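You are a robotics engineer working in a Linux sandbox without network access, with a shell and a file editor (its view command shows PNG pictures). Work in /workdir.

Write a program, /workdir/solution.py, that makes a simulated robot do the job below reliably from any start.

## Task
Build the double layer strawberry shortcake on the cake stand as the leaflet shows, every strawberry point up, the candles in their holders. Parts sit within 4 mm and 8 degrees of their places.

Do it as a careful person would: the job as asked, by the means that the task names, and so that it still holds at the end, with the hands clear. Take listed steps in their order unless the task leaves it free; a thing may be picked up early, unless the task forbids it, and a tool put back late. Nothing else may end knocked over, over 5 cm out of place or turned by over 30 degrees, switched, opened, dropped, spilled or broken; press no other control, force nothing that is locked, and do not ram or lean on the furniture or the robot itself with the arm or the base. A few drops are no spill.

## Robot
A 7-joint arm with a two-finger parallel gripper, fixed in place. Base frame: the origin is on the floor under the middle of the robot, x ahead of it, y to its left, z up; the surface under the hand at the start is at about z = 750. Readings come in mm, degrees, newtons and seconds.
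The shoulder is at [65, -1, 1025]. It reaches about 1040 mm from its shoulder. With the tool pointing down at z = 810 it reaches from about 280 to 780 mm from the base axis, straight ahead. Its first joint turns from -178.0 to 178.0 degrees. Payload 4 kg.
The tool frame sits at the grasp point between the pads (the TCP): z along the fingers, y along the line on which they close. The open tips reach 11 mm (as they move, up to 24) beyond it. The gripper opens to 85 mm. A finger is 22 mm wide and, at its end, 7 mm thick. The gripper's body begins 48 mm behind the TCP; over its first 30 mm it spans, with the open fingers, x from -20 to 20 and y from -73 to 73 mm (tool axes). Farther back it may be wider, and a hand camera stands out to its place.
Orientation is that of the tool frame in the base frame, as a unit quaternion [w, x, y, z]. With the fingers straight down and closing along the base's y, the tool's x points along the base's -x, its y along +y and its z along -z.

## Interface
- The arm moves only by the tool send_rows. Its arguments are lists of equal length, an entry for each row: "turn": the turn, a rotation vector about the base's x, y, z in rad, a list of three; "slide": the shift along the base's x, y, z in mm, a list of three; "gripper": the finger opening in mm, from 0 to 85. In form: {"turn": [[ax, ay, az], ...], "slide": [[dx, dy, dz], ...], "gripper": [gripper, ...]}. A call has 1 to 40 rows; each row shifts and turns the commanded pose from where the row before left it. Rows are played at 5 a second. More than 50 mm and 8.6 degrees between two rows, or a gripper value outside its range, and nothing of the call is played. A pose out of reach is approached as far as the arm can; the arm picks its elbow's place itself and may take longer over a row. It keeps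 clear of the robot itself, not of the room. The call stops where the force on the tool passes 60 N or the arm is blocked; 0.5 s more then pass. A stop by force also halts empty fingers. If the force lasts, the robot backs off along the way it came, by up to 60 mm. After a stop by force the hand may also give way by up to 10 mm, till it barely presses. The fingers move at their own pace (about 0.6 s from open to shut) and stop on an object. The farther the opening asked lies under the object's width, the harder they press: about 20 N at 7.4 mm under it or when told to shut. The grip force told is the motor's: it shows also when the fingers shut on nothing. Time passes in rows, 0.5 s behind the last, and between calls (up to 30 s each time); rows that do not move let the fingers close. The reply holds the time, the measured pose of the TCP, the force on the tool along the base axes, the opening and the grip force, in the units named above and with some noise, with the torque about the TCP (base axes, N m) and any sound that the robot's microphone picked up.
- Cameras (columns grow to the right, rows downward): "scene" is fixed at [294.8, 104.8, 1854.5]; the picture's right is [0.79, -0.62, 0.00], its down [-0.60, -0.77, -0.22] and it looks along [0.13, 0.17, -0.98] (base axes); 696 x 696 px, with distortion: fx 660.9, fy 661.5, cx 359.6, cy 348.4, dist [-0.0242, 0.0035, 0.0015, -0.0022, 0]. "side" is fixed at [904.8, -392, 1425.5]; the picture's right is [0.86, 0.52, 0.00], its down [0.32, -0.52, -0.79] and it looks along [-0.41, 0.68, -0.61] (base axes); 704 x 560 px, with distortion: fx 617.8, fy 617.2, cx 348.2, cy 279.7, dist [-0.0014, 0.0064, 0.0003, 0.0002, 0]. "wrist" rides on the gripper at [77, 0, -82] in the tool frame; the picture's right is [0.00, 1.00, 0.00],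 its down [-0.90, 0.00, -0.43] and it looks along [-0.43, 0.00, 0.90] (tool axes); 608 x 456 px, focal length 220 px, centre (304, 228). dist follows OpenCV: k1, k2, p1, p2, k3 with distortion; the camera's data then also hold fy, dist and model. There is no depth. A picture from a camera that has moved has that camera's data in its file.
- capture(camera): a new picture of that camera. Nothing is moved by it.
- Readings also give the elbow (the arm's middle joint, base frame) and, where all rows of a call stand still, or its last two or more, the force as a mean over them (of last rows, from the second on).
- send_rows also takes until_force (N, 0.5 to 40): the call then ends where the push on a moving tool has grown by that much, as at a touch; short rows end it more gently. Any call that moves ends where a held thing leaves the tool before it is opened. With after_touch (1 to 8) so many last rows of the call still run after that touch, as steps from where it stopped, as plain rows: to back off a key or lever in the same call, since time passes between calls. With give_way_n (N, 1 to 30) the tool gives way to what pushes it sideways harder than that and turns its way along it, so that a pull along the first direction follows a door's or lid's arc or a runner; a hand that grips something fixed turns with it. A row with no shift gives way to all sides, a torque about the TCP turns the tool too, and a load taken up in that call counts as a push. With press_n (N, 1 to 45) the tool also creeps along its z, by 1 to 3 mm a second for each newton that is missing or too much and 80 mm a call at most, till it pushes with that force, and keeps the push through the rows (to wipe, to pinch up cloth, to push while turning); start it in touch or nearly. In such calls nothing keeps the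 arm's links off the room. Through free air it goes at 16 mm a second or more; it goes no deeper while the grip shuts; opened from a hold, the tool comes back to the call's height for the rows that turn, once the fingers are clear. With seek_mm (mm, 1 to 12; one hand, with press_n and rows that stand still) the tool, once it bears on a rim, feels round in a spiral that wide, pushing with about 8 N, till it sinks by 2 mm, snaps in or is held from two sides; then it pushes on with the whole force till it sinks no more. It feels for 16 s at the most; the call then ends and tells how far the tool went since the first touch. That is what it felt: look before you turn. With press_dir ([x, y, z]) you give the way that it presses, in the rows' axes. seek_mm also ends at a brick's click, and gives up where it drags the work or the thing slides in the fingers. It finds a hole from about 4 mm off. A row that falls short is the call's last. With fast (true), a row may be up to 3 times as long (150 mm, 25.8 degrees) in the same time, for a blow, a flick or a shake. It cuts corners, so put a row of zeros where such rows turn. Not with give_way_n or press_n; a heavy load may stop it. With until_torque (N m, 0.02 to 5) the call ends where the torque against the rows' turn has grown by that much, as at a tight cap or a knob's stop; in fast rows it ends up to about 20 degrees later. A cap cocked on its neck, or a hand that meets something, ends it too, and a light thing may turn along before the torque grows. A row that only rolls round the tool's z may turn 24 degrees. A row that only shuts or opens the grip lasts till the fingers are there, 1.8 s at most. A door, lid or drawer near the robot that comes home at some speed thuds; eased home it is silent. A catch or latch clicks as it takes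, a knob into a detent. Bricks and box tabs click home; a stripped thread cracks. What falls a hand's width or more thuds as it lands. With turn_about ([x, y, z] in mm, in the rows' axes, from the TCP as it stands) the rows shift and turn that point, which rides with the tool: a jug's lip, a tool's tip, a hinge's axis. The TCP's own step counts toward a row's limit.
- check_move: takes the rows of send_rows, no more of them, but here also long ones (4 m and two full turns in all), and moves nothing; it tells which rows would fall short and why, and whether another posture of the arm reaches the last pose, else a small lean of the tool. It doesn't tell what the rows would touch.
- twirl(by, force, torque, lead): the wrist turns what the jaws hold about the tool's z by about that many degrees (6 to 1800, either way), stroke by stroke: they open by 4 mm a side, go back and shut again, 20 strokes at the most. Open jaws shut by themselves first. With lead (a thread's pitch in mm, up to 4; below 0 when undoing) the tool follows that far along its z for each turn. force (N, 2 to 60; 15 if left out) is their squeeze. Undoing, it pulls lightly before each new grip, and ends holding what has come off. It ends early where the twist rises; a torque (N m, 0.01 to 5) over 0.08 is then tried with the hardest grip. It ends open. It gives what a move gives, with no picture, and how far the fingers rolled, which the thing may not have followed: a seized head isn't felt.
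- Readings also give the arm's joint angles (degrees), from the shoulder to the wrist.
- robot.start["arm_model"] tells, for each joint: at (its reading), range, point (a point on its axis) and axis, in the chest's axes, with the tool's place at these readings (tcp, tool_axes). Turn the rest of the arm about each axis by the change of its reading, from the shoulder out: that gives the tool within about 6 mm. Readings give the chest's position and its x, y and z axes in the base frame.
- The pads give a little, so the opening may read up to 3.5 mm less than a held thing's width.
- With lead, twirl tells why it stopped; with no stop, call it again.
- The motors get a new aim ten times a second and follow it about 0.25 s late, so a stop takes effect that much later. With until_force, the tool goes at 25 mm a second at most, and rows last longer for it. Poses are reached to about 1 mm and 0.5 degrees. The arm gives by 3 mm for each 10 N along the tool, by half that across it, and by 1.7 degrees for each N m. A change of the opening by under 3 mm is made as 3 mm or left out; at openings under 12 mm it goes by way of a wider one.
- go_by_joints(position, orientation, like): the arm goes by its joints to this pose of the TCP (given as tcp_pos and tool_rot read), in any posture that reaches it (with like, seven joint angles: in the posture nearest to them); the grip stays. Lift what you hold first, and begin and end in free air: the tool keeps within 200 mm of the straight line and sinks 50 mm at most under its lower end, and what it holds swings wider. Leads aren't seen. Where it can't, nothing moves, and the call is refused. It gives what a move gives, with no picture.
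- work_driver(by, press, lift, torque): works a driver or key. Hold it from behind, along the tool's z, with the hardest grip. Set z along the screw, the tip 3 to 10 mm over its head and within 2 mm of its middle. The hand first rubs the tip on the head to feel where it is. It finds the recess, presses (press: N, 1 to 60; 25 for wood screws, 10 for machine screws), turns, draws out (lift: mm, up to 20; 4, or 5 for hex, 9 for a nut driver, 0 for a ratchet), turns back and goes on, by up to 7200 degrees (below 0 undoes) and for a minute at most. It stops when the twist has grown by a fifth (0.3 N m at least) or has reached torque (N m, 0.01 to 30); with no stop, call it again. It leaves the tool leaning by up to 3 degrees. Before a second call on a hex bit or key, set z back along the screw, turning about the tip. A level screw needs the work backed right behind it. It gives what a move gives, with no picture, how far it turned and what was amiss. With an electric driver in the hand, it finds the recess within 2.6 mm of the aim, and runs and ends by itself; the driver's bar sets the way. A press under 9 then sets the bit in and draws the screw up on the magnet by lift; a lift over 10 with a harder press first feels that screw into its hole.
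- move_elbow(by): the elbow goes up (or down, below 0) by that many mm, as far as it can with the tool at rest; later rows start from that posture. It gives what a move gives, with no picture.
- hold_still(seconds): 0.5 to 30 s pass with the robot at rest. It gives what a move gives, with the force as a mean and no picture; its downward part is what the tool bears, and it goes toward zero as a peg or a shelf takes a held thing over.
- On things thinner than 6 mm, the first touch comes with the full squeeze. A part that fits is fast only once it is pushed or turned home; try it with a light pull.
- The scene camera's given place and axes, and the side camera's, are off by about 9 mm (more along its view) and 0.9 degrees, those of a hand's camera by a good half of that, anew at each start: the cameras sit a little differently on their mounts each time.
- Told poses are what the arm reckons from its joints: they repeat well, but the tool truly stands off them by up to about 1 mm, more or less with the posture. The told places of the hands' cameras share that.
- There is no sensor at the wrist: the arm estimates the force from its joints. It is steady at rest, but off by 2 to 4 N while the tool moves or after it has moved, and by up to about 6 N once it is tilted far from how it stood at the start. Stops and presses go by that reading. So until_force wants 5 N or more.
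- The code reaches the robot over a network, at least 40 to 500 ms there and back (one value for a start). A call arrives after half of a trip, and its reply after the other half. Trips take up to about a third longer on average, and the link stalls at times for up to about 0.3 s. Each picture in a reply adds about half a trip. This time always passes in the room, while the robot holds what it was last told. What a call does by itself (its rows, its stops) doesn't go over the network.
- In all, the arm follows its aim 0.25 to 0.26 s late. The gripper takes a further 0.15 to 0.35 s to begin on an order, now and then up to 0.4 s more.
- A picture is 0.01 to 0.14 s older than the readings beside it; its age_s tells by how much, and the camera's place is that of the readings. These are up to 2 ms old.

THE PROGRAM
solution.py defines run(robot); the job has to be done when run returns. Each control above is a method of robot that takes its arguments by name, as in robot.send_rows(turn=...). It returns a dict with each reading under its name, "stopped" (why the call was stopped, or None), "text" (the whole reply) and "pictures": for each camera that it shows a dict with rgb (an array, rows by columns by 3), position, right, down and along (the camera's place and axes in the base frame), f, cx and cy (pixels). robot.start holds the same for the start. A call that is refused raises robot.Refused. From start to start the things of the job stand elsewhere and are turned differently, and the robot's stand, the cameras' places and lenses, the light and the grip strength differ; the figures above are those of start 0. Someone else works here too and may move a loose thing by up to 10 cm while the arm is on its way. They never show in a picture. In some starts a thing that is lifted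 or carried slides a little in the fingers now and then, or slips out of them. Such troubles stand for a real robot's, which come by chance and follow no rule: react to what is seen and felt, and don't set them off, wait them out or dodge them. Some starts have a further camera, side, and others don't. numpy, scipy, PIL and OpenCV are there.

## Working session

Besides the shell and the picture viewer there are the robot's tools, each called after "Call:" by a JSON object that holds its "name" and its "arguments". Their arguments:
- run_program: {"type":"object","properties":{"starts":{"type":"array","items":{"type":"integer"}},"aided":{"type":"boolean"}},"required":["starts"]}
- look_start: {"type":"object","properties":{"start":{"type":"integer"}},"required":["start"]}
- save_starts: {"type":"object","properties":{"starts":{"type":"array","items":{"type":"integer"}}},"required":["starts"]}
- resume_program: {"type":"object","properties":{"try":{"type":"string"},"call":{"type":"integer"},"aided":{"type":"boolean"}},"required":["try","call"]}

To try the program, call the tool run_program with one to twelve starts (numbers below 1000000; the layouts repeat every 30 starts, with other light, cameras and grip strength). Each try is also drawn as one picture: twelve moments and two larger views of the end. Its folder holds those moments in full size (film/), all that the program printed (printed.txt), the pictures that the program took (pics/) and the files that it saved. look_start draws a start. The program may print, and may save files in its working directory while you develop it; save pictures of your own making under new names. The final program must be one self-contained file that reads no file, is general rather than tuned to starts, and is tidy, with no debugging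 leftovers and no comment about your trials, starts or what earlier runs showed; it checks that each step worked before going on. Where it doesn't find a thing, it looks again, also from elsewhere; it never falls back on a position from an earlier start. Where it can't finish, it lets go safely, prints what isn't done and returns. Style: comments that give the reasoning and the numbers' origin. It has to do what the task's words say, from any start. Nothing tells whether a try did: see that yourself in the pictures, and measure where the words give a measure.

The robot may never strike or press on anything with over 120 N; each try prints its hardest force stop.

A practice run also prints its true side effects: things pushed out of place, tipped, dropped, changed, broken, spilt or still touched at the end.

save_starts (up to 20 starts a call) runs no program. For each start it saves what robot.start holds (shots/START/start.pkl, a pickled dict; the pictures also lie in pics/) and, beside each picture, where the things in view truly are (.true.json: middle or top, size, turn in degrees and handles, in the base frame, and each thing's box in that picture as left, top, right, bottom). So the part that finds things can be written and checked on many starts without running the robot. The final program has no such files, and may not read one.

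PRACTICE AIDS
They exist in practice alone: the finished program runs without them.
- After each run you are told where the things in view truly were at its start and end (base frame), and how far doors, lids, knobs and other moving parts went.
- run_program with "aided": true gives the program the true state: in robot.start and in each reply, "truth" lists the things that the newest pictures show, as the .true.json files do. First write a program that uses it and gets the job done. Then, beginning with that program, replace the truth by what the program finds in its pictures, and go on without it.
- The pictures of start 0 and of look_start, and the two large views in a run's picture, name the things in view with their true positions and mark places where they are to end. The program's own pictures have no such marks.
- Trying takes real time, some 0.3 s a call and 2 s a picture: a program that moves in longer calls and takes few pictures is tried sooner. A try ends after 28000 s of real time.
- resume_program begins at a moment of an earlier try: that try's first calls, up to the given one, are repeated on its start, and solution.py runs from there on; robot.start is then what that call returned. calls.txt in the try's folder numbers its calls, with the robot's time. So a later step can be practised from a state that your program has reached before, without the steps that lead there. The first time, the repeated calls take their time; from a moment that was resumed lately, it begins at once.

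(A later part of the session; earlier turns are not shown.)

Call:
{"name": "run_program", "arguments": {"starts": [26,43,193,56,240,241,242,243,244,245,246,253], "aided": true}}

```text
start 26: the program ran to its end; ended at 275 s after 131 calls; force stops 0; side effects: none; picture: runs/092_start26/film.png
truly, at the start (base frame, mm): cake stand middle [569.0, 346.0, 777.0], turned -45.0 degrees; bottom sponge layer middle [385.0, 566.0, 825.0], turned -35.0 degrees; top sponge layer middle [787.0, 161.0, 816.0], turned -35.0 degrees; hulled strawberry middle [319.0, 330.0, 777.0], turned -45.0 degrees; hulled strawberry middle [340.0, 402.0, 777.0], turned 2.0 degrees; hulled strawberry middle [265.0, 379.0, 777.0], turned 49.0 degrees; hulled strawberry middle [289.0, 453.0, 777.0], turned 96.0 degrees; hulled strawberry middle [218.0, 433.0, 777.0], turned 143.0 degrees; hulled strawberry middle [234.0, 500.0, 777.0], turned -170.0 degrees; hulled strawberry middle [169.0, 486.0, 777.0], turned -123.0 degrees; hulled strawberry middle [550.0, 95.0, 777.0], turned -76.0 degrees; hulled strawberry middle [620.0, 114.0, 777.0], turned -29.0 degrees; hulled strawberry middle [605.0, 48.0, 777.0], turned 18.0 degrees; hulled strawberry middle [670.0, 62.0, 777.0], turned 65.0 degrees; hulled strawberry middle [654.0, -5.0, 777.0], turned 112.0 degrees; hulled strawberry middle [725.0, 15.0, 777.0], turned 159.0 degrees
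truly, at the end (base frame, mm): cake stand middle [569.0, 346.0, 777.0], turned -45.0 degrees; bottom sponge layer middle [385.0, 566.0, 825.0], turned -35.0 degrees; top sponge layer middle [788.0, 162.0, 816.0], turned -35.0 degrees; hulled strawberry middle [319.0, 330.0, 777.0], turned -45.0 degrees; hulled strawberry middle [340.0, 402.0, 777.0], turned 2.0 degrees; hulled strawberry middle [265.0, 379.0, 777.0], turned 49.0 degrees; hulled strawberry middle [289.0, 453.0, 777.0], turned 96.0 degrees; hulled strawberry middle [218.0, 433.0, 777.0], turned 143.0 degrees; hulled strawberry middle [234.0, 500.0, 777.0], turned -170.0 degrees; hulled strawberry middle [169.0, 486.0, 777.0], turned -123.0 degrees; hulled strawberry middle [550.0, 95.0, 777.0], turned -76.0 degrees; hulled strawberry middle [620.0, 114.0, 777.0], turned -29.0 degrees; hulled strawberry middle [605.0, 48.0, 777.0], turned 18.0 degrees; hulled strawberry middle [670.0, 62.0, 777.0], turned 65.0 degrees; hulled strawberry middle [654.0, -5.0, 777.0], turned 112.0 degrees; hulled strawberry middle [725.0, 15.0, 777.0], turned 159.0 degrees

start 43: the program ran to its end; ended at 286 s after 130 calls; force stops 0; side effects: none; picture: runs/092_start43/film.png
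truly, at the start (base frame, mm): cake stand middle [547.0, 365.0, 777.0], turned -45.0 degrees; bottom sponge layer middle [363.0, 584.0, 825.0], turned -35.0 degrees; top sponge layer middle [767.0, 181.0, 816.0], turned -35.0 degrees; hulled strawberry middle [298.0, 349.0, 777.0], turned -45.0 degrees; hulled strawberry middle [319.0, 421.0, 777.0], turned 2.0 degrees; hulled strawberry middle [244.0, 397.0, 777.0], turned 49.0 degrees; hulled strawberry middle [268.0, 471.0, 777.0], turned 96.0 degrees; hulled strawberry middle [197.0, 451.0, 777.0], turned 143.0 degrees; hulled strawberry middle [212.0, 518.0, 777.0], turned -170.0 degrees; hulled strawberry middle [148.0, 504.0, 777.0], turned -123.0 degrees; hulled strawberry middle [530.0, 114.0, 777.0], turned -76.0 degrees; hulled strawberry middle [600.0, 133.0, 777.0], turned -29.0 degrees; hulled strawberry middle [585.0, 67.0, 777.0], turned 18.0 degrees; hulled strawberry middle [650.0, 81.0, 777.0], turned 65.0 degrees; hulled strawberry middle [633.0, 14.0, 777.0], turned 112.0 degrees; hulled strawberry middle [705.0, 34.0, 777.0], turned 159.0 degrees
truly, at the end (base frame, mm): cake stand middle [547.0, 365.0, 777.0], turned -45.0 degrees; bottom sponge layer middle [364.0, 584.0, 825.0], turned -35.0 degrees; top sponge layer middle [766.0, 182.0, 816.0], turned -35.0 degrees; hulled strawberry middle [298.0, 349.0, 777.0], turned -45.0 degrees; hulled strawberry middle [319.0, 421.0, 777.0], turned 2.0 degrees; hulled strawberry middle [244.0, 397.0, 777.0], turned 49.0 degrees; hulled strawberry middle [268.0, 471.0, 777.0], turned 96.0 degrees; hulled strawberry middle [196.0, 451.0, 777.0], turned 143.0 degrees; hulled strawberry middle [212.0, 518.0, 777.0], turned -170.0 degrees; hulled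 strawberry middle [148.0, 504.0, 777.0], turned -123.0 degrees; hulled strawberry middle [530.0, 114.0, 777.0], turned -76.0 degrees; hulled strawberry middle [600.0, 133.0, 777.0], turned -29.0 degrees; hulled strawberry middle [585.0, 67.0, 777.0], turned 18.0 degrees; hulled strawberry middle [650.0, 81.0, 777.0], turned 65.0 degrees; hulled strawberry middle [633.0, 14.0, 777.0], turned 112.0 degrees; hulled strawberry middle [705.0, 34.0, 777.0], turned 159.0 degrees

start 193: the program ran to its end; ended at 295 s after 128 calls; force stops 0; side effects: none; picture: runs/092_start193/film.png
truly, at the start (base frame, mm): cake stand middle [547.0, 365.0, 777.0], turned -45.0 degrees; bottom sponge layer middle [363.0, 584.0, 825.0], turned -35.0 degrees; top sponge layer middle [767.0, 181.0, 816.0], turned -35.0 degrees; hulled strawberry middle [298.0, 349.0, 777.0], turned -45.0 degrees; hulled strawberry middle [319.0, 421.0, 777.0], turned 2.0 degrees; hulled strawberry middle [244.0, 397.0, 777.0], turned 49.0 degrees; hulled strawberry middle [268.0, 471.0, 777.0], turned 96.0 degrees; hulled strawberry middle [196.0, 451.0, 777.0], turned 143.0 degrees; hulled strawberry middle [212.0, 518.0, 777.0], turned -170.0 degrees; hulled strawberry middle [148.0, 504.0, 777.0], turned -123.0 degrees; hulled strawberry middle [530.0, 114.0, 777.0], turned -76.0 degrees; hulled strawberry middle [600.0, 133.0, 777.0], turned -29.0 degrees; hulled strawberry middle [585.0, 67.0, 777.0], turned 18.0 degrees; hulled strawberry middle [650.0, 81.0, 777.0], turned 65.0 degrees; hulled strawberry middle [633.0, 14.0, 777.0], turned 112.0 degrees; hulled strawberry middle [705.0, 34.0, 777.0], turned 159.0 degrees
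truly, at the end (base frame, mm): cake stand middle [547.0, 365.0, 777.0], turned -45.0 degrees; bottom sponge layer middle [364.0, 584.0, 825.0], turned -35.0 degrees; top sponge layer middle [768.0, 183.0, 816.0], turned -35.0 degrees; hulled strawberry middle [298.0, 349.0, 777.0], turned -45.0 degrees; hulled strawberry middle [319.0, 421.0, 777.0], turned 2.0 degrees; hulled strawberry middle [244.0, 397.0, 777.0], turned 49.0 degrees; hulled strawberry middle [268.0, 471.0, 777.0], turned 96.0 degrees; hulled strawberry middle [197.0, 451.0, 777.0], turned 143.0 degrees; hulled strawberry middle [212.0, 518.0, 777.0], turned -170.0 degrees; hulled strawberry middle [148.0, 504.0, 777.0], turned -123.0 degrees; hulled strawberry middle [530.0, 114.0, 777.0], turned -76.0 degrees; hulled strawberry middle [600.0, 133.0, 777.0], turned -29.0 degrees; hulled strawberry middle [585.0, 67.0, 777.0], turned 18.0 degrees; hulled strawberry middle [650.0, 81.0, 777.0], turned 65.0 degrees; hulled strawberry middle [633.0, 14.0, 777.0], turned 112.0 degrees; hulled strawberry middle [705.0, 34.0, 777.0], turned 159.0 degrees

start 56: the program ran to its end; ended at 258 s after 128 calls; force stops 0; side effects: none; picture: runs/092_start56/film.png
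truly, at the start (base frame, mm): cake stand middle [569.0, 346.0, 777.0], turned -45.0 degrees; bottom sponge layer middle [385.0, 566.0, 825.0], turned -35.0 degrees; top sponge layer middle [787.0, 161.0, 816.0], turned -35.0 degrees; hulled strawberry middle [319.0, 330.0, 777.0], turned -45.0 degrees; hulled strawberry middle [340.0, 402.0, 777.0], turned 2.0 degrees; hulled strawberry middle [265.0, 379.0, 777.0], turned 49.0 degrees; hulled strawberry middle [289.0, 453.0, 777.0], turned 96.0 degrees; hulled strawberry middle [218.0, 433.0, 777.0], turned 143.0 degrees; hulled strawberry middle [234.0, 500.0, 777.0], turned -170.0 degrees; hulled strawberry middle [169.0, 486.0, 777.0], turned -123.0 degrees; hulled strawberry middle [550.0, 95.0, 777.0], turned -76.0 degrees; hulled strawberry middle [620.0, 114.0, 777.0], turned -29.0 degrees; hulled strawberry middle [605.0, 48.0, 777.0], turned 18.0 degrees; hulled strawberry middle [670.0, 62.0, 777.0], turned 65.0 degrees; hulled strawberry middle [654.0, -5.0, 777.0], turned 112.0 degrees; hulled strawberry middle [725.0, 15.0, 777.0], turned 159.0 degrees
truly, at the end (base frame, mm): cake stand middle [569.0, 346.0, 777.0], turned -45.0 degrees; bottom sponge layer middle [385.0, 565.0, 825.0], turned -36.0 degrees; top sponge layer middle [787.0, 161.0, 816.0], turned -35.0 degrees; hulled strawberry middle [319.0, 330.0, 777.0], turned -45.0 degrees; hulled strawberry middle [340.0, 402.0, 777.0], turned 2.0 degrees; hulled strawberry middle [265.0, 379.0, 777.0], turned 49.0 degrees; hulled strawberry middle [289.0, 453.0, 777.0], turned 96.0 degrees; hulled strawberry middle [218.0, 433.0, 777.0], turned 143.0 degrees; hulled strawberry middle [234.0, 500.0, 777.0], turned -170.0 degrees; hulled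 strawberry middle [169.0, 486.0, 777.0], turned -123.0 degrees; hulled strawberry middle [550.0, 95.0, 777.0], turned -76.0 degrees; hulled strawberry middle [620.0, 114.0, 777.0], turned -29.0 degrees; hulled strawberry middle [605.0, 48.0, 777.0], turned 18.0 degrees; hulled strawberry middle [670.0, 62.0, 777.0], turned 65.0 degrees; hulled strawberry middle [654.0, -5.0, 777.0], turned 112.0 degrees; hulled strawberry middle [725.0, 15.0, 777.0], turned 159.0 degrees

start 240: the program ran to its end; ended at 256 s after 130 calls; force stops 0; side effects: none; picture: runs/092_start240/film.png
truly, at the start (base frame, mm): cake stand middle [547.0, 365.0, 777.0], turned -45.0 degrees; bottom sponge layer middle [363.0, 584.0, 825.0], turned -35.0 degrees; top sponge layer middle [767.0, 181.0, 816.0], turned -35.0 degrees; hulled strawberry middle [298.0, 349.0, 777.0], turned -45.0 degrees; hulled strawberry middle [319.0, 421.0, 777.0], turned 2.0 degrees; hulled strawberry middle [244.0, 397.0, 777.0], turned 49.0 degrees; hulled strawberry middle [268.0, 471.0, 777.0], turned 96.0 degrees; hulled strawberry middle [197.0, 451.0, 777.0], turned 143.0 degrees; hulled strawberry middle [212.0, 518.0, 777.0], turned -170.0 degrees; hulled strawberry middle [148.0, 504.0, 777.0], turned -123.0 degrees; hulled strawberry middle [530.0, 114.0, 777.0], turned -76.0 degrees; hulled strawberry middle [600.0, 133.0, 777.0], turned -29.0 degrees; hulled strawberry middle [585.0, 67.0, 777.0], turned 18.0 degrees; hulled strawberry middle [650.0, 81.0, 777.0], turned 65.0 degrees; hulled strawberry middle [633.0, 14.0, 777.0], turned 112.0 degrees; hulled strawberry middle [705.0, 34.0, 777.0], turned 159.0 degrees
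truly, at the end (base frame, mm): cake stand middle [547.0, 365.0, 777.0], turned -45.0 degrees; bottom sponge layer middle [363.0, 584.0, 825.0], turned -35.0 degrees; top sponge layer middle [764.0, 179.0, 816.0], turned -35.0 degrees; hulled strawberry middle [298.0, 349.0, 777.0], turned -45.0 degrees; hulled strawberry middle [319.0, 421.0, 777.0], turned 2.0 degrees; hulled strawberry middle [244.0, 397.0, 777.0], turned 49.0 degrees; hulled strawberry middle [268.0, 471.0, 777.0], turned 96.0 degrees; hulled strawberry middle [196.0, 451.0, 777.0], turned 143.0 degrees; hulled strawberry middle [212.0, 518.0, 777.0], turned -170.0 degrees; hulled strawberry middle [148.0, 504.0, 777.0], turned -123.0 degrees; hulled strawberry middle [530.0, 114.0, 777.0], turned -76.0 degrees; hulled strawberry middle [600.0, 133.0, 777.0], turned -29.0 degrees; hulled strawberry middle [585.0, 67.0, 777.0], turned 18.0 degrees; hulled strawberry middle [650.0, 81.0, 777.0], turned 65.0 degrees; hulled strawberry middle [633.0, 14.0, 777.0], turned 112.0 degrees; hulled strawberry middle [705.0, 34.0, 777.0], turned 159.0 degrees

start 241: the program ran to its end; ended at 261 s after 129 calls; force stops 0; side effects: none; picture: runs/092_start241/film.png
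truly, at the start (base frame, mm): cake stand middle [544.0, 365.0, 777.0], turned -45.0 degrees; bottom sponge layer middle [361.0, 585.0, 825.0], turned -35.0 degrees; top sponge layer middle [763.0, 181.0, 816.0], turned -35.0 degrees; hulled strawberry middle [295.0, 349.0, 777.0], turned -45.0 degrees; hulled strawberry middle [316.0, 421.0, 777.0], turned 2.0 degrees; hulled strawberry middle [241.0, 397.0, 777.0], turned 49.0 degrees; hulled strawberry middle [265.0, 472.0, 777.0], turned 96.0 degrees; hulled strawberry middle [194.0, 452.0, 777.0], turned 143.0 degrees; hulled strawberry middle [210.0, 519.0, 777.0], turned -170.0 degrees; hulled strawberry middle [145.0, 505.0, 777.0], turned -123.0 degrees; hulled strawberry middle [526.0, 114.0, 777.0], turned -76.0 degrees; hulled strawberry middle [596.0, 133.0, 777.0], turned -29.0 degrees; hulled strawberry middle [581.0, 67.0, 777.0], turned 18.0 degrees; hulled strawberry middle [646.0, 81.0, 777.0], turned 65.0 degrees; hulled strawberry middle [630.0, 14.0, 777.0], turned 112.0 degrees; hulled strawberry middle [701.0, 34.0, 777.0], turned 159.0 degrees
truly, at the end (base frame, mm): cake stand middle [544.0, 365.0, 777.0], turned -45.0 degrees; bottom sponge layer middle [361.0, 584.0, 825.0], turned -35.0 degrees; top sponge layer middle [762.0, 180.0, 816.0], turned -35.0 degrees; hulled strawberry middle [295.0, 349.0, 777.0], turned -45.0 degrees; hulled strawberry middle [316.0, 421.0, 777.0], turned 2.0 degrees; hulled strawberry middle [241.0, 397.0, 777.0], turned 49.0 degrees; hulled strawberry middle [265.0, 472.0, 777.0], turned 96.0 degrees; hulled strawberry middle [194.0, 452.0, 777.0], turned 143.0 degrees; hulled strawberry middle [210.0, 519.0, 777.0], turned -170.0 degrees; hulled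 strawberry middle [145.0, 505.0, 777.0], turned -123.0 degrees; hulled strawberry middle [526.0, 114.0, 777.0], turned -76.0 degrees; hulled strawberry middle [596.0, 133.0, 777.0], turned -29.0 degrees; hulled strawberry middle [581.0, 67.0, 777.0], turned 18.0 degrees; hulled strawberry middle [646.0, 81.0, 777.0], turned 65.0 degrees; hulled strawberry middle [630.0, 14.0, 777.0], turned 112.0 degrees; hulled strawberry middle [701.0, 34.0, 777.0], turned 159.0 degrees

start 242: the program ran to its end; ended at 255 s after 128 calls; force stops 0; side effects: none; picture: runs/092_start242/film.png
truly, at the start (base frame, mm): cake stand middle [532.0, 380.0, 777.0], turned -44.0 degrees; bottom sponge layer middle [346.0, 597.0, 825.0], turned -34.0 degrees; top sponge layer middle [753.0, 198.0, 816.0], turned -34.0 degrees; hulled strawberry middle [282.0, 361.0, 777.0], turned -44.0 degrees; hulled strawberry middle [303.0, 433.0, 777.0], turned 3.0 degrees; hulled strawberry middle [228.0, 408.0, 777.0], turned 50.0 degrees; hulled strawberry middle [251.0, 483.0, 777.0], turned 97.0 degrees; hulled strawberry middle [180.0, 462.0, 777.0], turned 144.0 degrees; hulled strawberry middle [195.0, 529.0, 777.0], turned -169.0 degrees; hulled strawberry middle [131.0, 515.0, 777.0], turned -122.0 degrees; hulled strawberry middle [517.0, 129.0, 777.0], turned -75.0 degrees; hulled strawberry middle [587.0, 148.0, 777.0], turned -28.0 degrees; hulled strawberry middle [572.0, 82.0, 777.0], turned 19.0 degrees; hulled strawberry middle [637.0, 97.0, 777.0], turned 66.0 degrees; hulled strawberry middle [621.0, 30.0, 777.0], turned 113.0 degrees; hulled strawberry middle [693.0, 51.0, 777.0], turned 160.0 degrees
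truly, at the end (base frame, mm): cake stand middle [532.0, 380.0, 777.0], turned -44.0 degrees; bottom sponge layer middle [346.0, 597.0, 825.0], turned -34.0 degrees; top sponge layer middle [754.0, 199.0, 816.0], turned -35.0 degrees; hulled strawberry middle [282.0, 361.0, 777.0], turned -44.0 degrees; hulled strawberry middle [303.0, 433.0, 777.0], turned 3.0 degrees; hulled strawberry middle [228.0, 408.0, 777.0], turned 50.0 degrees; hulled strawberry middle [251.0, 483.0, 777.0], turned 97.0 degrees; hulled strawberry middle [180.0, 462.0, 777.0], turned 144.0 degrees; hulled strawberry middle [196.0, 529.0, 777.0], turned -169.0 degrees; hulled strawberry middle [131.0, 515.0, 777.0], turned -122.0 degrees; hulled strawberry middle [517.0, 129.0, 777.0], turned -75.0 degrees; hulled strawberry middle [587.0, 148.0, 777.0], turned -28.0 degrees; hulled strawberry middle [572.0, 82.0, 777.0], turned 19.0 degrees; hulled strawberry middle [637.0, 97.0, 777.0], turned 66.0 degrees; hulled strawberry middle [621.0, 30.0, 777.0], turned 113.0 degrees; hulled strawberry middle [693.0, 51.0, 777.0], turned 160.0 degrees

start 243: the program ran to its end; ended at 274 s after 127 calls; force stops 0; side effects: none; picture: runs/092_start243/film.png
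truly, at the start (base frame, mm): cake stand middle [547.0, 365.0, 777.0], turned -45.0 degrees; bottom sponge layer middle [363.0, 584.0, 825.0], turned -35.0 degrees; top sponge layer middle [767.0, 181.0, 816.0], turned -35.0 degrees; hulled strawberry middle [298.0, 349.0, 777.0], turned -45.0 degrees; hulled strawberry middle [319.0, 421.0, 777.0], turned 2.0 degrees; hulled strawberry middle [244.0, 397.0, 777.0], turned 49.0 degrees; hulled strawberry middle [268.0, 471.0, 777.0], turned 96.0 degrees; hulled strawberry middle [197.0, 451.0, 777.0], turned 143.0 degrees; hulled strawberry middle [212.0, 518.0, 777.0], turned -170.0 degrees; hulled strawberry middle [148.0, 504.0, 777.0], turned -123.0 degrees; hulled strawberry middle [530.0, 114.0, 777.0], turned -76.0 degrees; hulled strawberry middle [600.0, 133.0, 777.0], turned -29.0 degrees; hulled strawberry middle [585.0, 67.0, 777.0], turned 18.0 degrees; hulled strawberry middle [650.0, 81.0, 777.0], turned 65.0 degrees; hulled strawberry middle [633.0, 14.0, 777.0], turned 112.0 degrees; hulled strawberry middle [705.0, 34.0, 777.0], turned 159.0 degrees
truly, at the end (base frame, mm): cake stand middle [481.0, 357.0, 777.0], turned -45.0 degrees; bottom sponge layer middle [364.0, 584.0, 825.0], turned -35.0 degrees; top sponge layer middle [766.0, 181.0, 816.0], turned -35.0 degrees; hulled strawberry middle [298.0, 349.0, 777.0], turned -45.0 degrees; hulled strawberry middle [319.0, 421.0, 777.0], turned 2.0 degrees; hulled strawberry middle [244.0, 397.0, 777.0], turned 49.0 degrees; hulled strawberry middle [268.0, 471.0, 777.0], turned 96.0 degrees; hulled strawberry middle [197.0, 451.0, 777.0], turned 143.0 degrees; hulled strawberry middle [212.0, 518.0, 777.0], turned -170.0 degrees; hulled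 strawberry middle [148.0, 504.0, 777.0], turned -123.0 degrees; hulled strawberry middle [530.0, 114.0, 777.0], turned -76.0 degrees; hulled strawberry middle [600.0, 133.0, 777.0], turned -29.0 degrees; hulled strawberry middle [585.0, 67.0, 777.0], turned 18.0 degrees; hulled strawberry middle [650.0, 81.0, 777.0], turned 65.0 degrees; hulled strawberry middle [633.0, 14.0, 777.0], turned 112.0 degrees; hulled strawberry middle [705.0, 34.0, 777.0], turned 159.0 degrees

start 244: the program ran to its end; ended at 283 s after 127 calls; force stops 0; side effects: none; picture: runs/092_start244/film.png
truly, at the start (base frame, mm): cake stand middle [547.0, 365.0, 777.0], turned -45.0 degrees; bottom sponge layer middle [363.0, 584.0, 825.0], turned -35.0 degrees; top sponge layer middle [767.0, 181.0, 816.0], turned -35.0 degrees; hulled strawberry middle [298.0, 349.0, 777.0], turned -45.0 degrees; hulled strawberry middle [319.0, 421.0, 777.0], turned 2.0 degrees; hulled strawberry middle [244.0, 397.0, 777.0], turned 49.0 degrees; hulled strawberry middle [268.0, 471.0, 777.0], turned 96.0 degrees; hulled strawberry middle [197.0, 451.0, 777.0], turned 143.0 degrees; hulled strawberry middle [212.0, 518.0, 777.0], turned -170.0 degrees; hulled strawberry middle [148.0, 504.0, 777.0], turned -123.0 degrees; hulled strawberry middle [530.0, 114.0, 777.0], turned -76.0 degrees; hulled strawberry middle [600.0, 133.0, 777.0], turned -29.0 degrees; hulled strawberry middle [585.0, 67.0, 777.0], turned 18.0 degrees; hulled strawberry middle [650.0, 81.0, 777.0], turned 65.0 degrees; hulled strawberry middle [633.0, 14.0, 777.0], turned 112.0 degrees; hulled strawberry middle [705.0, 34.0, 777.0], turned 159.0 degrees
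truly, at the end (base frame, mm): cake stand middle [547.0, 365.0, 777.0], turned -45.0 degrees; bottom sponge layer middle [364.0, 584.0, 825.0], turned -35.0 degrees; top sponge layer middle [766.0, 181.0, 816.0], turned -35.0 degrees; hulled strawberry middle [298.0, 349.0, 777.0], turned -45.0 degrees; hulled strawberry middle [319.0, 421.0, 777.0], turned 2.0 degrees; hulled strawberry middle [244.0, 397.0, 777.0], turned 49.0 degrees; hulled strawberry middle [268.0, 471.0, 777.0], turned 96.0 degrees; hulled strawberry middle [197.0, 451.0, 777.0], turned 143.0 degrees; hulled strawberry middle [212.0, 518.0, 777.0], turned -170.0 degrees; hulled strawberry middle [148.0, 504.0, 777.0], turned -123.0 degrees; hulled strawberry middle [530.0, 114.0, 777.0], turned -76.0 degrees; hulled strawberry middle [600.0, 133.0, 777.0], turned -29.0 degrees; hulled strawberry middle [585.0, 67.0, 777.0], turned 18.0 degrees; hulled strawberry middle [650.0, 81.0, 777.0], turned 65.0 degrees; hulled strawberry middle [633.0, 14.0, 777.0], turned 112.0 degrees; hulled strawberry middle [705.0, 34.0, 777.0], turned 159.0 degrees

start 245: the program ran to its end; ended at 265 s after 130 calls; force stops 0; side effects: none; picture: runs/092_start245/film.png
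truly, at the start (base frame, mm): cake stand middle [539.0, 379.0, 777.0], turned -45.0 degrees; bottom sponge layer middle [355.0, 598.0, 825.0], turned -35.0 degrees; top sponge layer middle [758.0, 195.0, 816.0], turned -35.0 degrees; hulled strawberry middle [289.0, 363.0, 777.0], turned -45.0 degrees; hulled strawberry middle [311.0, 435.0, 777.0], turned 2.0 degrees; hulled strawberry middle [236.0, 411.0, 777.0], turned 49.0 degrees; hulled strawberry middle [259.0, 485.0, 777.0], turned 96.0 degrees; hulled strawberry middle [188.0, 465.0, 777.0], turned 143.0 degrees; hulled strawberry middle [204.0, 532.0, 777.0], turned -170.0 degrees; hulled strawberry middle [139.0, 518.0, 777.0], turned -123.0 degrees; hulled strawberry middle [521.0, 128.0, 777.0], turned -76.0 degrees; hulled strawberry middle [591.0, 147.0, 777.0], turned -29.0 degrees; hulled strawberry middle [576.0, 81.0, 777.0], turned 18.0 degrees; hulled strawberry middle [641.0, 95.0, 777.0], turned 65.0 degrees; hulled strawberry middle [625.0, 28.0, 777.0], turned 112.0 degrees; hulled strawberry middle [696.0, 48.0, 777.0], turned 159.0 degrees
truly, at the end (base frame, mm): cake stand middle [539.0, 379.0, 777.0], turned -45.0 degrees; bottom sponge layer middle [356.0, 598.0, 825.0], turned -35.0 degrees; top sponge layer middle [758.0, 195.0, 816.0], turned -35.0 degrees; hulled strawberry middle [289.0, 363.0, 777.0], turned -45.0 degrees; hulled strawberry middle [311.0, 435.0, 777.0], turned 2.0 degrees; hulled strawberry middle [236.0, 411.0, 777.0], turned 49.0 degrees; hulled strawberry middle [259.0, 485.0, 777.0], turned 96.0 degrees; hulled strawberry middle [188.0, 465.0, 777.0], turned 143.0 degrees; hulled strawberry middle [204.0, 532.0, 777.0], turned -170.0 degrees; hulled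 strawberry middle [140.0, 518.0, 777.0], turned -123.0 degrees; hulled strawberry middle [521.0, 128.0, 777.0], turned -76.0 degrees; hulled strawberry middle [591.0, 147.0, 777.0], turned -29.0 degrees; hulled strawberry middle [576.0, 81.0, 777.0], turned 18.0 degrees; hulled strawberry middle [641.0, 95.0, 777.0], turned 65.0 degrees; hulled strawberry middle [625.0, 28.0, 777.0], turned 112.0 degrees; hulled strawberry middle [696.0, 48.0, 777.0], turned 159.0 degrees

start 246: the program ran to its end; ended at 299 s after 128 calls; force stops 0; side effects: none; picture: runs/092_start246/film.png
truly, at the start (base frame, mm): cake stand middle [547.0, 365.0, 777.0], turned -45.0 degrees; bottom sponge layer middle [363.0, 584.0, 825.0], turned -35.0 degrees; top sponge layer middle [767.0, 181.0, 816.0], turned -35.0 degrees; hulled strawberry middle [298.0, 349.0, 777.0], turned -45.0 degrees; hulled strawberry middle [319.0, 421.0, 777.0], turned 2.0 degrees; hulled strawberry middle [244.0, 397.0, 777.0], turned 49.0 degrees; hulled strawberry middle [268.0, 471.0, 777.0], turned 96.0 degrees; hulled strawberry middle [197.0, 451.0, 777.0], turned 143.0 degrees; hulled strawberry middle [212.0, 518.0, 777.0], turned -170.0 degrees; hulled strawberry middle [148.0, 504.0, 777.0], turned -123.0 degrees; hulled strawberry middle [530.0, 114.0, 777.0], turned -76.0 degrees; hulled strawberry middle [600.0, 133.0, 777.0], turned -29.0 degrees; hulled strawberry middle [585.0, 67.0, 777.0], turned 18.0 degrees; hulled strawberry middle [650.0, 81.0, 777.0], turned 65.0 degrees; hulled strawberry middle [633.0, 14.0, 777.0], turned 112.0 degrees; hulled strawberry middle [705.0, 34.0, 777.0], turned 159.0 degrees
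truly, at the end (base frame, mm): cake stand middle [547.0, 365.0, 777.0], turned -45.0 degrees; bottom sponge layer middle [363.0, 584.0, 825.0], turned -35.0 degrees; top sponge layer middle [766.0, 181.0, 816.0], turned -35.0 degrees; hulled strawberry middle [298.0, 349.0, 777.0], turned -45.0 degrees; hulled strawberry middle [319.0, 421.0, 777.0], turned 2.0 degrees; hulled strawberry middle [244.0, 397.0, 777.0], turned 49.0 degrees; hulled strawberry middle [268.0, 471.0, 777.0], turned 96.0 degrees; hulled strawberry middle [196.0, 451.0, 777.0], turned 143.0 degrees; hulled strawberry middle [212.0, 518.0, 777.0], turned -170.0 degrees; hulled strawberry middle [148.0, 504.0, 777.0], turned -123.0 degrees; hulled strawberry middle [530.0, 114.0, 777.0], turned -76.0 degrees; hulled strawberry middle [600.0, 133.0, 777.0], turned -29.0 degrees; hulled strawberry middle [585.0, 67.0, 777.0], turned 18.0 degrees; hulled strawberry middle [650.0, 81.0, 777.0], turned 65.0 degrees; hulled strawberry middle [633.0, 14.0, 777.0], turned 112.0 degrees; hulled strawberry middle [705.0, 34.0, 777.0], turned 159.0 degrees

start 253: the program ran to its end; ended at 253 s after 130 calls; force stops 0; side effects: none; picture: runs/092_start253/film.png
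truly, at the start (base frame, mm): cake stand middle [547.0, 365.0, 777.0], turned -45.0 degrees; bottom sponge layer middle [363.0, 584.0, 825.0], turned -35.0 degrees; top sponge layer middle [767.0, 181.0, 816.0], turned -35.0 degrees; hulled strawberry middle [298.0, 349.0, 777.0], turned -45.0 degrees; hulled strawberry middle [319.0, 421.0, 777.0], turned 2.0 degrees; hulled strawberry middle [244.0, 397.0, 777.0], turned 49.0 degrees; hulled strawberry middle [268.0, 471.0, 777.0], turned 96.0 degrees; hulled strawberry middle [197.0, 451.0, 777.0], turned 143.0 degrees; hulled strawberry middle [212.0, 518.0, 777.0], turned -170.0 degrees; hulled strawberry middle [148.0, 504.0, 777.0], turned -123.0 degrees; hulled strawberry middle [530.0, 114.0, 777.0], turned -76.0 degrees; hulled strawberry middle [600.0, 133.0, 777.0], turned -29.0 degrees; hulled strawberry middle [585.0, 67.0, 777.0], turned 18.0 degrees; hulled strawberry middle [650.0, 81.0, 777.0], turned 65.0 degrees; hulled strawberry middle [633.0, 14.0, 777.0], turned 112.0 degrees; hulled strawberry middle [705.0, 34.0, 777.0], turned 159.0 degrees
truly, at the end (base frame, mm): cake stand middle [547.0, 365.0, 777.0], turned -45.0 degrees; bottom sponge layer middle [364.0, 584.0, 825.0], turned -34.0 degrees; top sponge layer middle [768.0, 184.0, 816.0], turned -35.0 degrees; hulled strawberry middle [298.0, 349.0, 777.0], turned -45.0 degrees; hulled strawberry middle [319.0, 421.0, 777.0], turned 2.0 degrees; hulled strawberry middle [244.0, 397.0, 777.0], turned 49.0 degrees; hulled strawberry middle [268.0, 471.0, 777.0], turned 96.0 degrees; hulled strawberry middle [197.0, 451.0, 777.0], turned 143.0 degrees; hulled strawberry middle [212.0, 518.0, 777.0], turned -170.0 degrees; hulled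 strawberry middle [148.0, 504.0, 777.0], turned -123.0 degrees; hulled strawberry middle [530.0, 114.0, 777.0], turned -76.0 degrees; hulled strawberry middle [600.0, 133.0, 777.0], turned -29.0 degrees; hulled strawberry middle [585.0, 67.0, 777.0], turned 18.0 degrees; hulled strawberry middle [650.0, 81.0, 777.0], turned 65.0 degrees; hulled strawberry middle [633.0, 14.0, 777.0], turned 112.0 degrees; hulled strawberry middle [705.0, 34.0, 777.0], turned 159.0 degrees
```

```bash
cd /workdir; for r in runs/092_*; do echo ${r#runs/} $(grep -h "STOP feel_height" $r/log.txt | awk '{print $NF}') $(grep -h "^trial [gb]" $r/log.txt | cut -c7-); grep -h "^trial [ -]" $r/log.txt | cut -c6-; done
```

```text
092_start193 23.5 give 0.242 21.3 9.5 base 0.3
  0.9 12.10 14.8/10.4 13.7/6.4 13.2/5.3 13.2/4.9 12.9/4.6 12.9/5.3 dt 1.4 strain 0.3
  0.6 11.80 14.8/9.2 13.7/5.4 13.2/4.8 13.2/4.0 13.2/4.4 13.2/4.3 dt 1.4 strain 0.2
  0.3 11.50 14.8/10.5 13.7/6.3 13.2/5.0 13.2/4.9 12.9/4.9 12.9/4.8 dt 1.4 strain 0.4
  0.0 11.20 14.8/13.1 13.2/7.9 12.9/7.1 12.3/6.6 12.3/6.1 12.3/6.0 dt 1.4 strain 2.6
 -0.3 10.90 14.3/10.0 13.2/6.6 12.9/5.9 12.9/4.9 12.9/5.2 12.9/5.0 dt 1.4 strain 2.7
 -0.6 10.60 14.0/11.2 12.9/7.2 12.3/6.0 12.3/6.5 12.3/6.3 12.3/6.4 dt 1.4 strain 2.6
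092_start240 20.4 give 0.253 21.3 9.1 base 0.4
  0.9 12.03 14.4/11.1 13.1/6.1 13.1/5.1 12.7/5.6 12.7/5.6 12.7/4.6 dt 1.1 strain 0.3
  0.6 11.73 14.8/11.9 13.7/8.7 13.1/7.3 12.7/4.8 12.7/4.9 12.7/4.9 dt 1.1 strain 0.3
  0.3 11.43 14.8/11.3 13.1/7.8 12.7/6.5 12.7/5.9 12.7/7.0 12.7/6.2 dt 1.1 strain 0.4
  0.0 11.13 14.4/13.9 13.1/10.5 12.7/7.2 12.3/6.9 12.3/6.9 12.3/7.0 dt 1.1 strain 0.6
 -0.3 10.83 14.4/15.8 12.7/10.6 12.3/7.1 12.3/7.0 12.3/6.8 12.3/6.9 dt 1.1 strain 0.4
 -0.6 10.53 14.4/15.1 12.7/10.6 12.3/7.6 12.3/6.8 12.3/7.2 12.3/7.3 dt 1.1 strain 1.0
092_start241 23.5 give 0.232 21.2 9.5 base 0.3
  0.9 12.16 14.8/10.8 13.7/7.3 13.3/6.2 12.7/5.2 12.7/5.1 12.7/4.9 dt 1.1 strain 0.4
  0.6 11.86 14.8/10.5 13.7/6.5 13.3/5.1 12.7/5.2 12.7/5.3 12.7/4.9 dt 1.1 strain 0.3
  0.3 11.56 14.4/10.5 13.7/7.0 13.3/6.1 12.7/6.0 12.7/5.0 12.7/5.3 dt 1.1 strain 0.4
  0.0 11.26 14.4/12.4 13.3/8.6 12.7/7.4 12.7/6.6 12.7/7.1 12.7/6.9 dt 1.1 strain 0.5
 -0.3 10.96 14.4/12.5 12.7/8.9 12.7/7.9 12.7/7.5 12.3/7.2 12.3/7.3 dt 1.1 strain 0.5
 -0.6 10.66 14.0/12.9 12.7/8.4 12.7/7.3 12.3/7.5 12.3/7.8 12.3/7.5 dt 1.1 strain 0.4
092_start242 19.2 give 0.322 21.8 8.7 base 0.5
  0.9 11.63 14.8/7.1 14.1/5.3 13.7/4.2 13.7/4.0 13.7/3.7 13.3/4.0 dt 1.1 strain 0.7
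  0.6 11.33 14.8/8.5 14.1/6.7 13.7/5.3 13.3/4.8 13.3/4.3 13.3/4.5 dt 1.1 strain 0.6
  0.3 11.03 14.4/9.9 13.7/7.5 13.3/6.5 12.9/5.6 12.9/5.3 12.9/6.1 dt 1.1 strain 0.8
  0.0 10.73 14.8/10.3 13.7/7.6 13.3/6.4 12.9/5.7 12.9/5.8 12.9/5.4 dt 1.1 strain 0.7
 -0.3 10.43 14.8/10.3 13.7/7.9 13.3/6.6 12.9/5.3 12.9/6.1 12.9/6.0 dt 1.1 strain 0.6
 -0.6 10.13 14.4/12.3 13.3/8.6 12.9/8.3 12.6/8.0 12.6/8.1 12.6/7.8 dt 1.1 strain 0.8
092_start243 16.1 give 0.341 22.0 8.8 base 0.7
  0.9 11.52 14.8/9.4 13.6/6.6 13.2/5.8 12.8/4.4 13.2/4.3 13.2/4.0 dt 1.2 strain 0.7
  0.6 11.22 14.8/9.1 13.6/7.5 13.2/5.5 12.8/5.3 12.8/5.2 12.8/4.9 dt 1.3 strain 0.7
  0.3 10.92 14.8/9.6 13.6/7.2 13.2/5.5 12.8/6.2 12.8/5.0 12.8/5.2 dt 1.3 strain 0.7
  0.0 10.62 14.8/12.2 13.2/8.7 12.8/7.2 12.8/7.1 12.8/6.6 12.8/7.0 dt 1.2 strain 0.8
 -0.3 10.32 14.4/11.9 13.2/9.3 12.4/7.2 12.4/7.5 12.4/7.2 12.4/7.5 dt 1.2 strain 1.2
 -0.6 10.02 13.6/10.3 12.8/8.1 12.4/6.9 12.4/7.8 12.4/7.2 12.4/7.1 dt 1.2 strain 1.5
092_start244 20.5 give 0.239 21.2 9.2 base 0.5
  0.9 12.11 14.4/10.9 13.2/7.0 13.2/4.7 13.2/4.1 13.2/4.3 13.2/4.7 dt 1.3 strain 0.5
  0.6 11.81 14.8/13.1 13.2/7.1 12.8/6.6 12.8/5.0 12.8/4.7 12.8/4.7 dt 1.3 strain 0.4
  0.3 11.51 14.4/15.2 12.8/7.1 12.8/5.8 12.8/5.8 12.8/6.0 12.8/6.0 dt 1.3 strain 0.4
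  0.0 11.21 14.0/13.4 12.8/7.8 12.8/7.5 12.4/6.7 12.4/7.2 12.4/6.5 dt 1.3 strain 1.2
 -0.3 10.91 14.0/14.8 12.4/8.0 12.4/7.6 12.4/7.0 12.4/7.1 12.4/6.5 dt 1.3 strain 2.3
 -0.6 10.61 14.0/15.1 12.4/8.4 12.4/7.9 12.0/7.3 12.0/7.6 12.0/7.8 dt 1.3 strain 3.8
092_start245 28.4 give 0.17 20.3 8.2 base 0.2
  0.9 12.51 13.1/7.2 13.1/2.9 13.1/3.5 13.1/4.4 13.1/3.3 13.1/3.4 dt 1.1 strain 0.5
  0.6 12.21 14.4/14.1 13.1/8.1 13.1/3.3 13.1/4.0 13.1/4.6 13.1/4.5 dt 1.1 strain 0.4
  0.3 11.91 14.4/14.4 12.7/9.5 12.7/5.6 12.7/5.4 12.7/5.3 12.7/6.2 dt 1.1 strain 0.4
  0.0 11.61 14.4/15.3 12.7/10.0 12.3/6.0 12.3/6.3 12.7/5.7 12.7/6.3 dt 1.1 strain 0.7
 -0.3 11.31 14.4/19.2 12.3/9.2 12.3/9.1 12.3/7.9 12.3/6.8 12.3/7.3 dt 1.1 strain 0.9
 -0.6 11.01 12.3/11.3 12.3/7.1 12.3/6.8 12.3/6.1 12.3/7.3 12.3/6.5 dt 1.1 strain 1.2
092_start246 23.2 give 0.237 21.2 9.3 base 0.3
  0.9 12.13 14.7/8.4 14.0/5.5 13.6/4.5 13.6/3.9 13.1/3.8 13.1/3.7 dt 1.4 strain 0.2
  0.6 11.83 14.7/11.1 13.1/7.1 13.1/5.1 12.9/4.8 12.9/4.6 12.9/5.6 dt 1.4 strain 0.1
  0.3 11.53 14.7/10.3 13.6/6.2 13.1/5.7 13.1/4.0 13.1/5.0 13.1/4.9 dt 1.4 strain 0.3
  0.0 11.23 14.5/11.0 13.1/7.1 12.9/6.3 12.9/5.5 12.9/5.5 12.9/5.7 dt 1.4 strain 0.1
 -0.3 10.93 14.5/11.3 13.1/7.9 12.9/6.1 12.9/5.5 12.9/5.9 12.9/5.8 dt 1.4 strain 1.1
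 -0.6 10.63 14.0/11.4 12.9/7.5 12.4/6.0 12.4/6.0 12.4/6.3 12.4/6.5 dt 1.4 strain 2.3
092_start253 26.2 give 0.171 20.4 8.2 base 0.7
  0.9 12.51 15.0/9.0 13.9/6.0 13.6/4.6 13.6/4.8 13.6/3.7 13.3/4.1 dt 1.1 strain 0.7
  0.6 12.21 14.3/12.6 13.3/8.0 12.9/16.4 13.3/3.4 13.3/4.0 13.3/3.5 dt 1.1 strain 0.9
  0.3 11.91 14.3/11.8 13.3/7.7 12.9/6.6 12.9/6.2 12.9/5.8 12.9/5.9 dt 1.1 strain 1.0
  0.0 11.61 14.3/12.0 13.3/7.5 12.9/6.0 12.9/6.0 12.9/5.5 12.9/5.9 dt 1.1 strain 1.0
 -0.3 11.31 14.3/16.0 12.9/10.0 12.2/5.9 12.2/5.6 12.2/6.6 12.2/6.2 dt 1.1 strain 2.4
 -0.6 11.01 13.9/14.9 12.2/9.2 12.2/6.2 12.2/6.1 12.2/6.4 12.2/6.1 dt 1.1 strain 2.9
092_start26 30.5 give 0.176 20.8 10.2 base 0.4
  0.9 12.48 14.8/9.4 13.6/5.7 13.6/4.2 13.2/3.8 13.2/4.2 13.2/3.7 dt 1.2 strain 0.3
  0.6 12.18 14.8/10.4 13.6/6.3 13.2/4.8 13.2/4.6 13.2/4.8 13.2/4.6 dt 1.2 strain 0.4
  0.3 11.88 14.4/12.0 13.2/6.6 12.8/5.2 12.8/5.5 12.8/5.4 12.8/5.0 dt 1.2 strain 0.5
  0.0 11.58 14.4/12.7 13.2/6.9 12.8/6.0 12.8/5.6 12.8/5.8 12.8/5.4 dt 1.2 strain 0.5
 -0.3 11.28 14.4/12.9 13.2/7.2 12.8/6.7 12.8/6.0 12.8/5.6 12.8/5.9 dt 1.2 strain 1.1
 -0.6 10.98 14.0/13.7 12.8/8.0 12.4/6.6 12.4/6.6 12.4/6.5 12.4/6.2 dt 1.2 strain 2.5
092_start43 25.6 give 0.192 20.5 7.8 base 0.3
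  0.9 12.38 14.4/11.4 13.3/7.7 13.3/3.3 13.3/3.5 13.3/4.4 13.3/3.9 dt 1.3 strain 0.4
  0.6 12.08 14.4/15.2 12.9/7.1 12.9/3.9 13.3/3.9 13.3/3.7 13.3/4.0 dt 1.3 strain 0.5
  0.3 11.78 14.4/15.0 12.9/5.5 12.9/4.9 12.9/5.4 12.9/5.4 12.9/5.2 dt 1.3 strain 0.5
  0.0 11.48 14.4/15.9 12.9/9.2 12.5/5.5 12.5/6.5 12.5/6.7 12.5/6.7 dt 1.3 strain 2.9
 -0.3 11.18 13.7/14.6 12.5/9.6 12.5/6.1 12.5/6.3 12.5/6.6 12.5/6.0 dt 1.3 strain 3.4
 -0.6 10.88 13.7/15.8 12.2/10.8 12.2/5.7 12.2/5.6 12.2/6.3 12.2/5.5 dt 1.3 strain 5.9
092_start56 24.9 give 0.173 20.8 10.4 base 0.2
  0.9 12.50 14.8/10.8 13.5/7.1 13.2/5.6 13.5/3.9 13.5/4.1 13.5/4.1 dt 1.2 strain 0.3
  0.6 12.20 14.8/10.8 13.5/7.7 13.2/6.5 13.2/6.2 13.2/5.7 13.2/6.0 dt 1.2 strain 0.4
  0.3 11.90 14.5/12.8 13.2/5.3 13.2/4.6 13.2/4.6 13.2/4.9 13.2/5.0 dt 1.2 strain 0.4
  0.0 11.60 14.8/13.6 13.2/9.7 12.8/7.6 12.5/5.1 12.5/5.7 12.5/5.4 dt 1.1 strain 2.5
 -0.3 11.30 13.5/12.3 12.5/7.5 12.5/6.5 12.5/6.4 12.5/6.6 12.5/6.4 dt 1.2 strain 2.9
 -0.6 11.00 14.0/15.3 12.5/9.9 12.5/5.9 12.5/5.8 12.5/6.3 12.5/6.1 dt 1.2 strain 3.7
```

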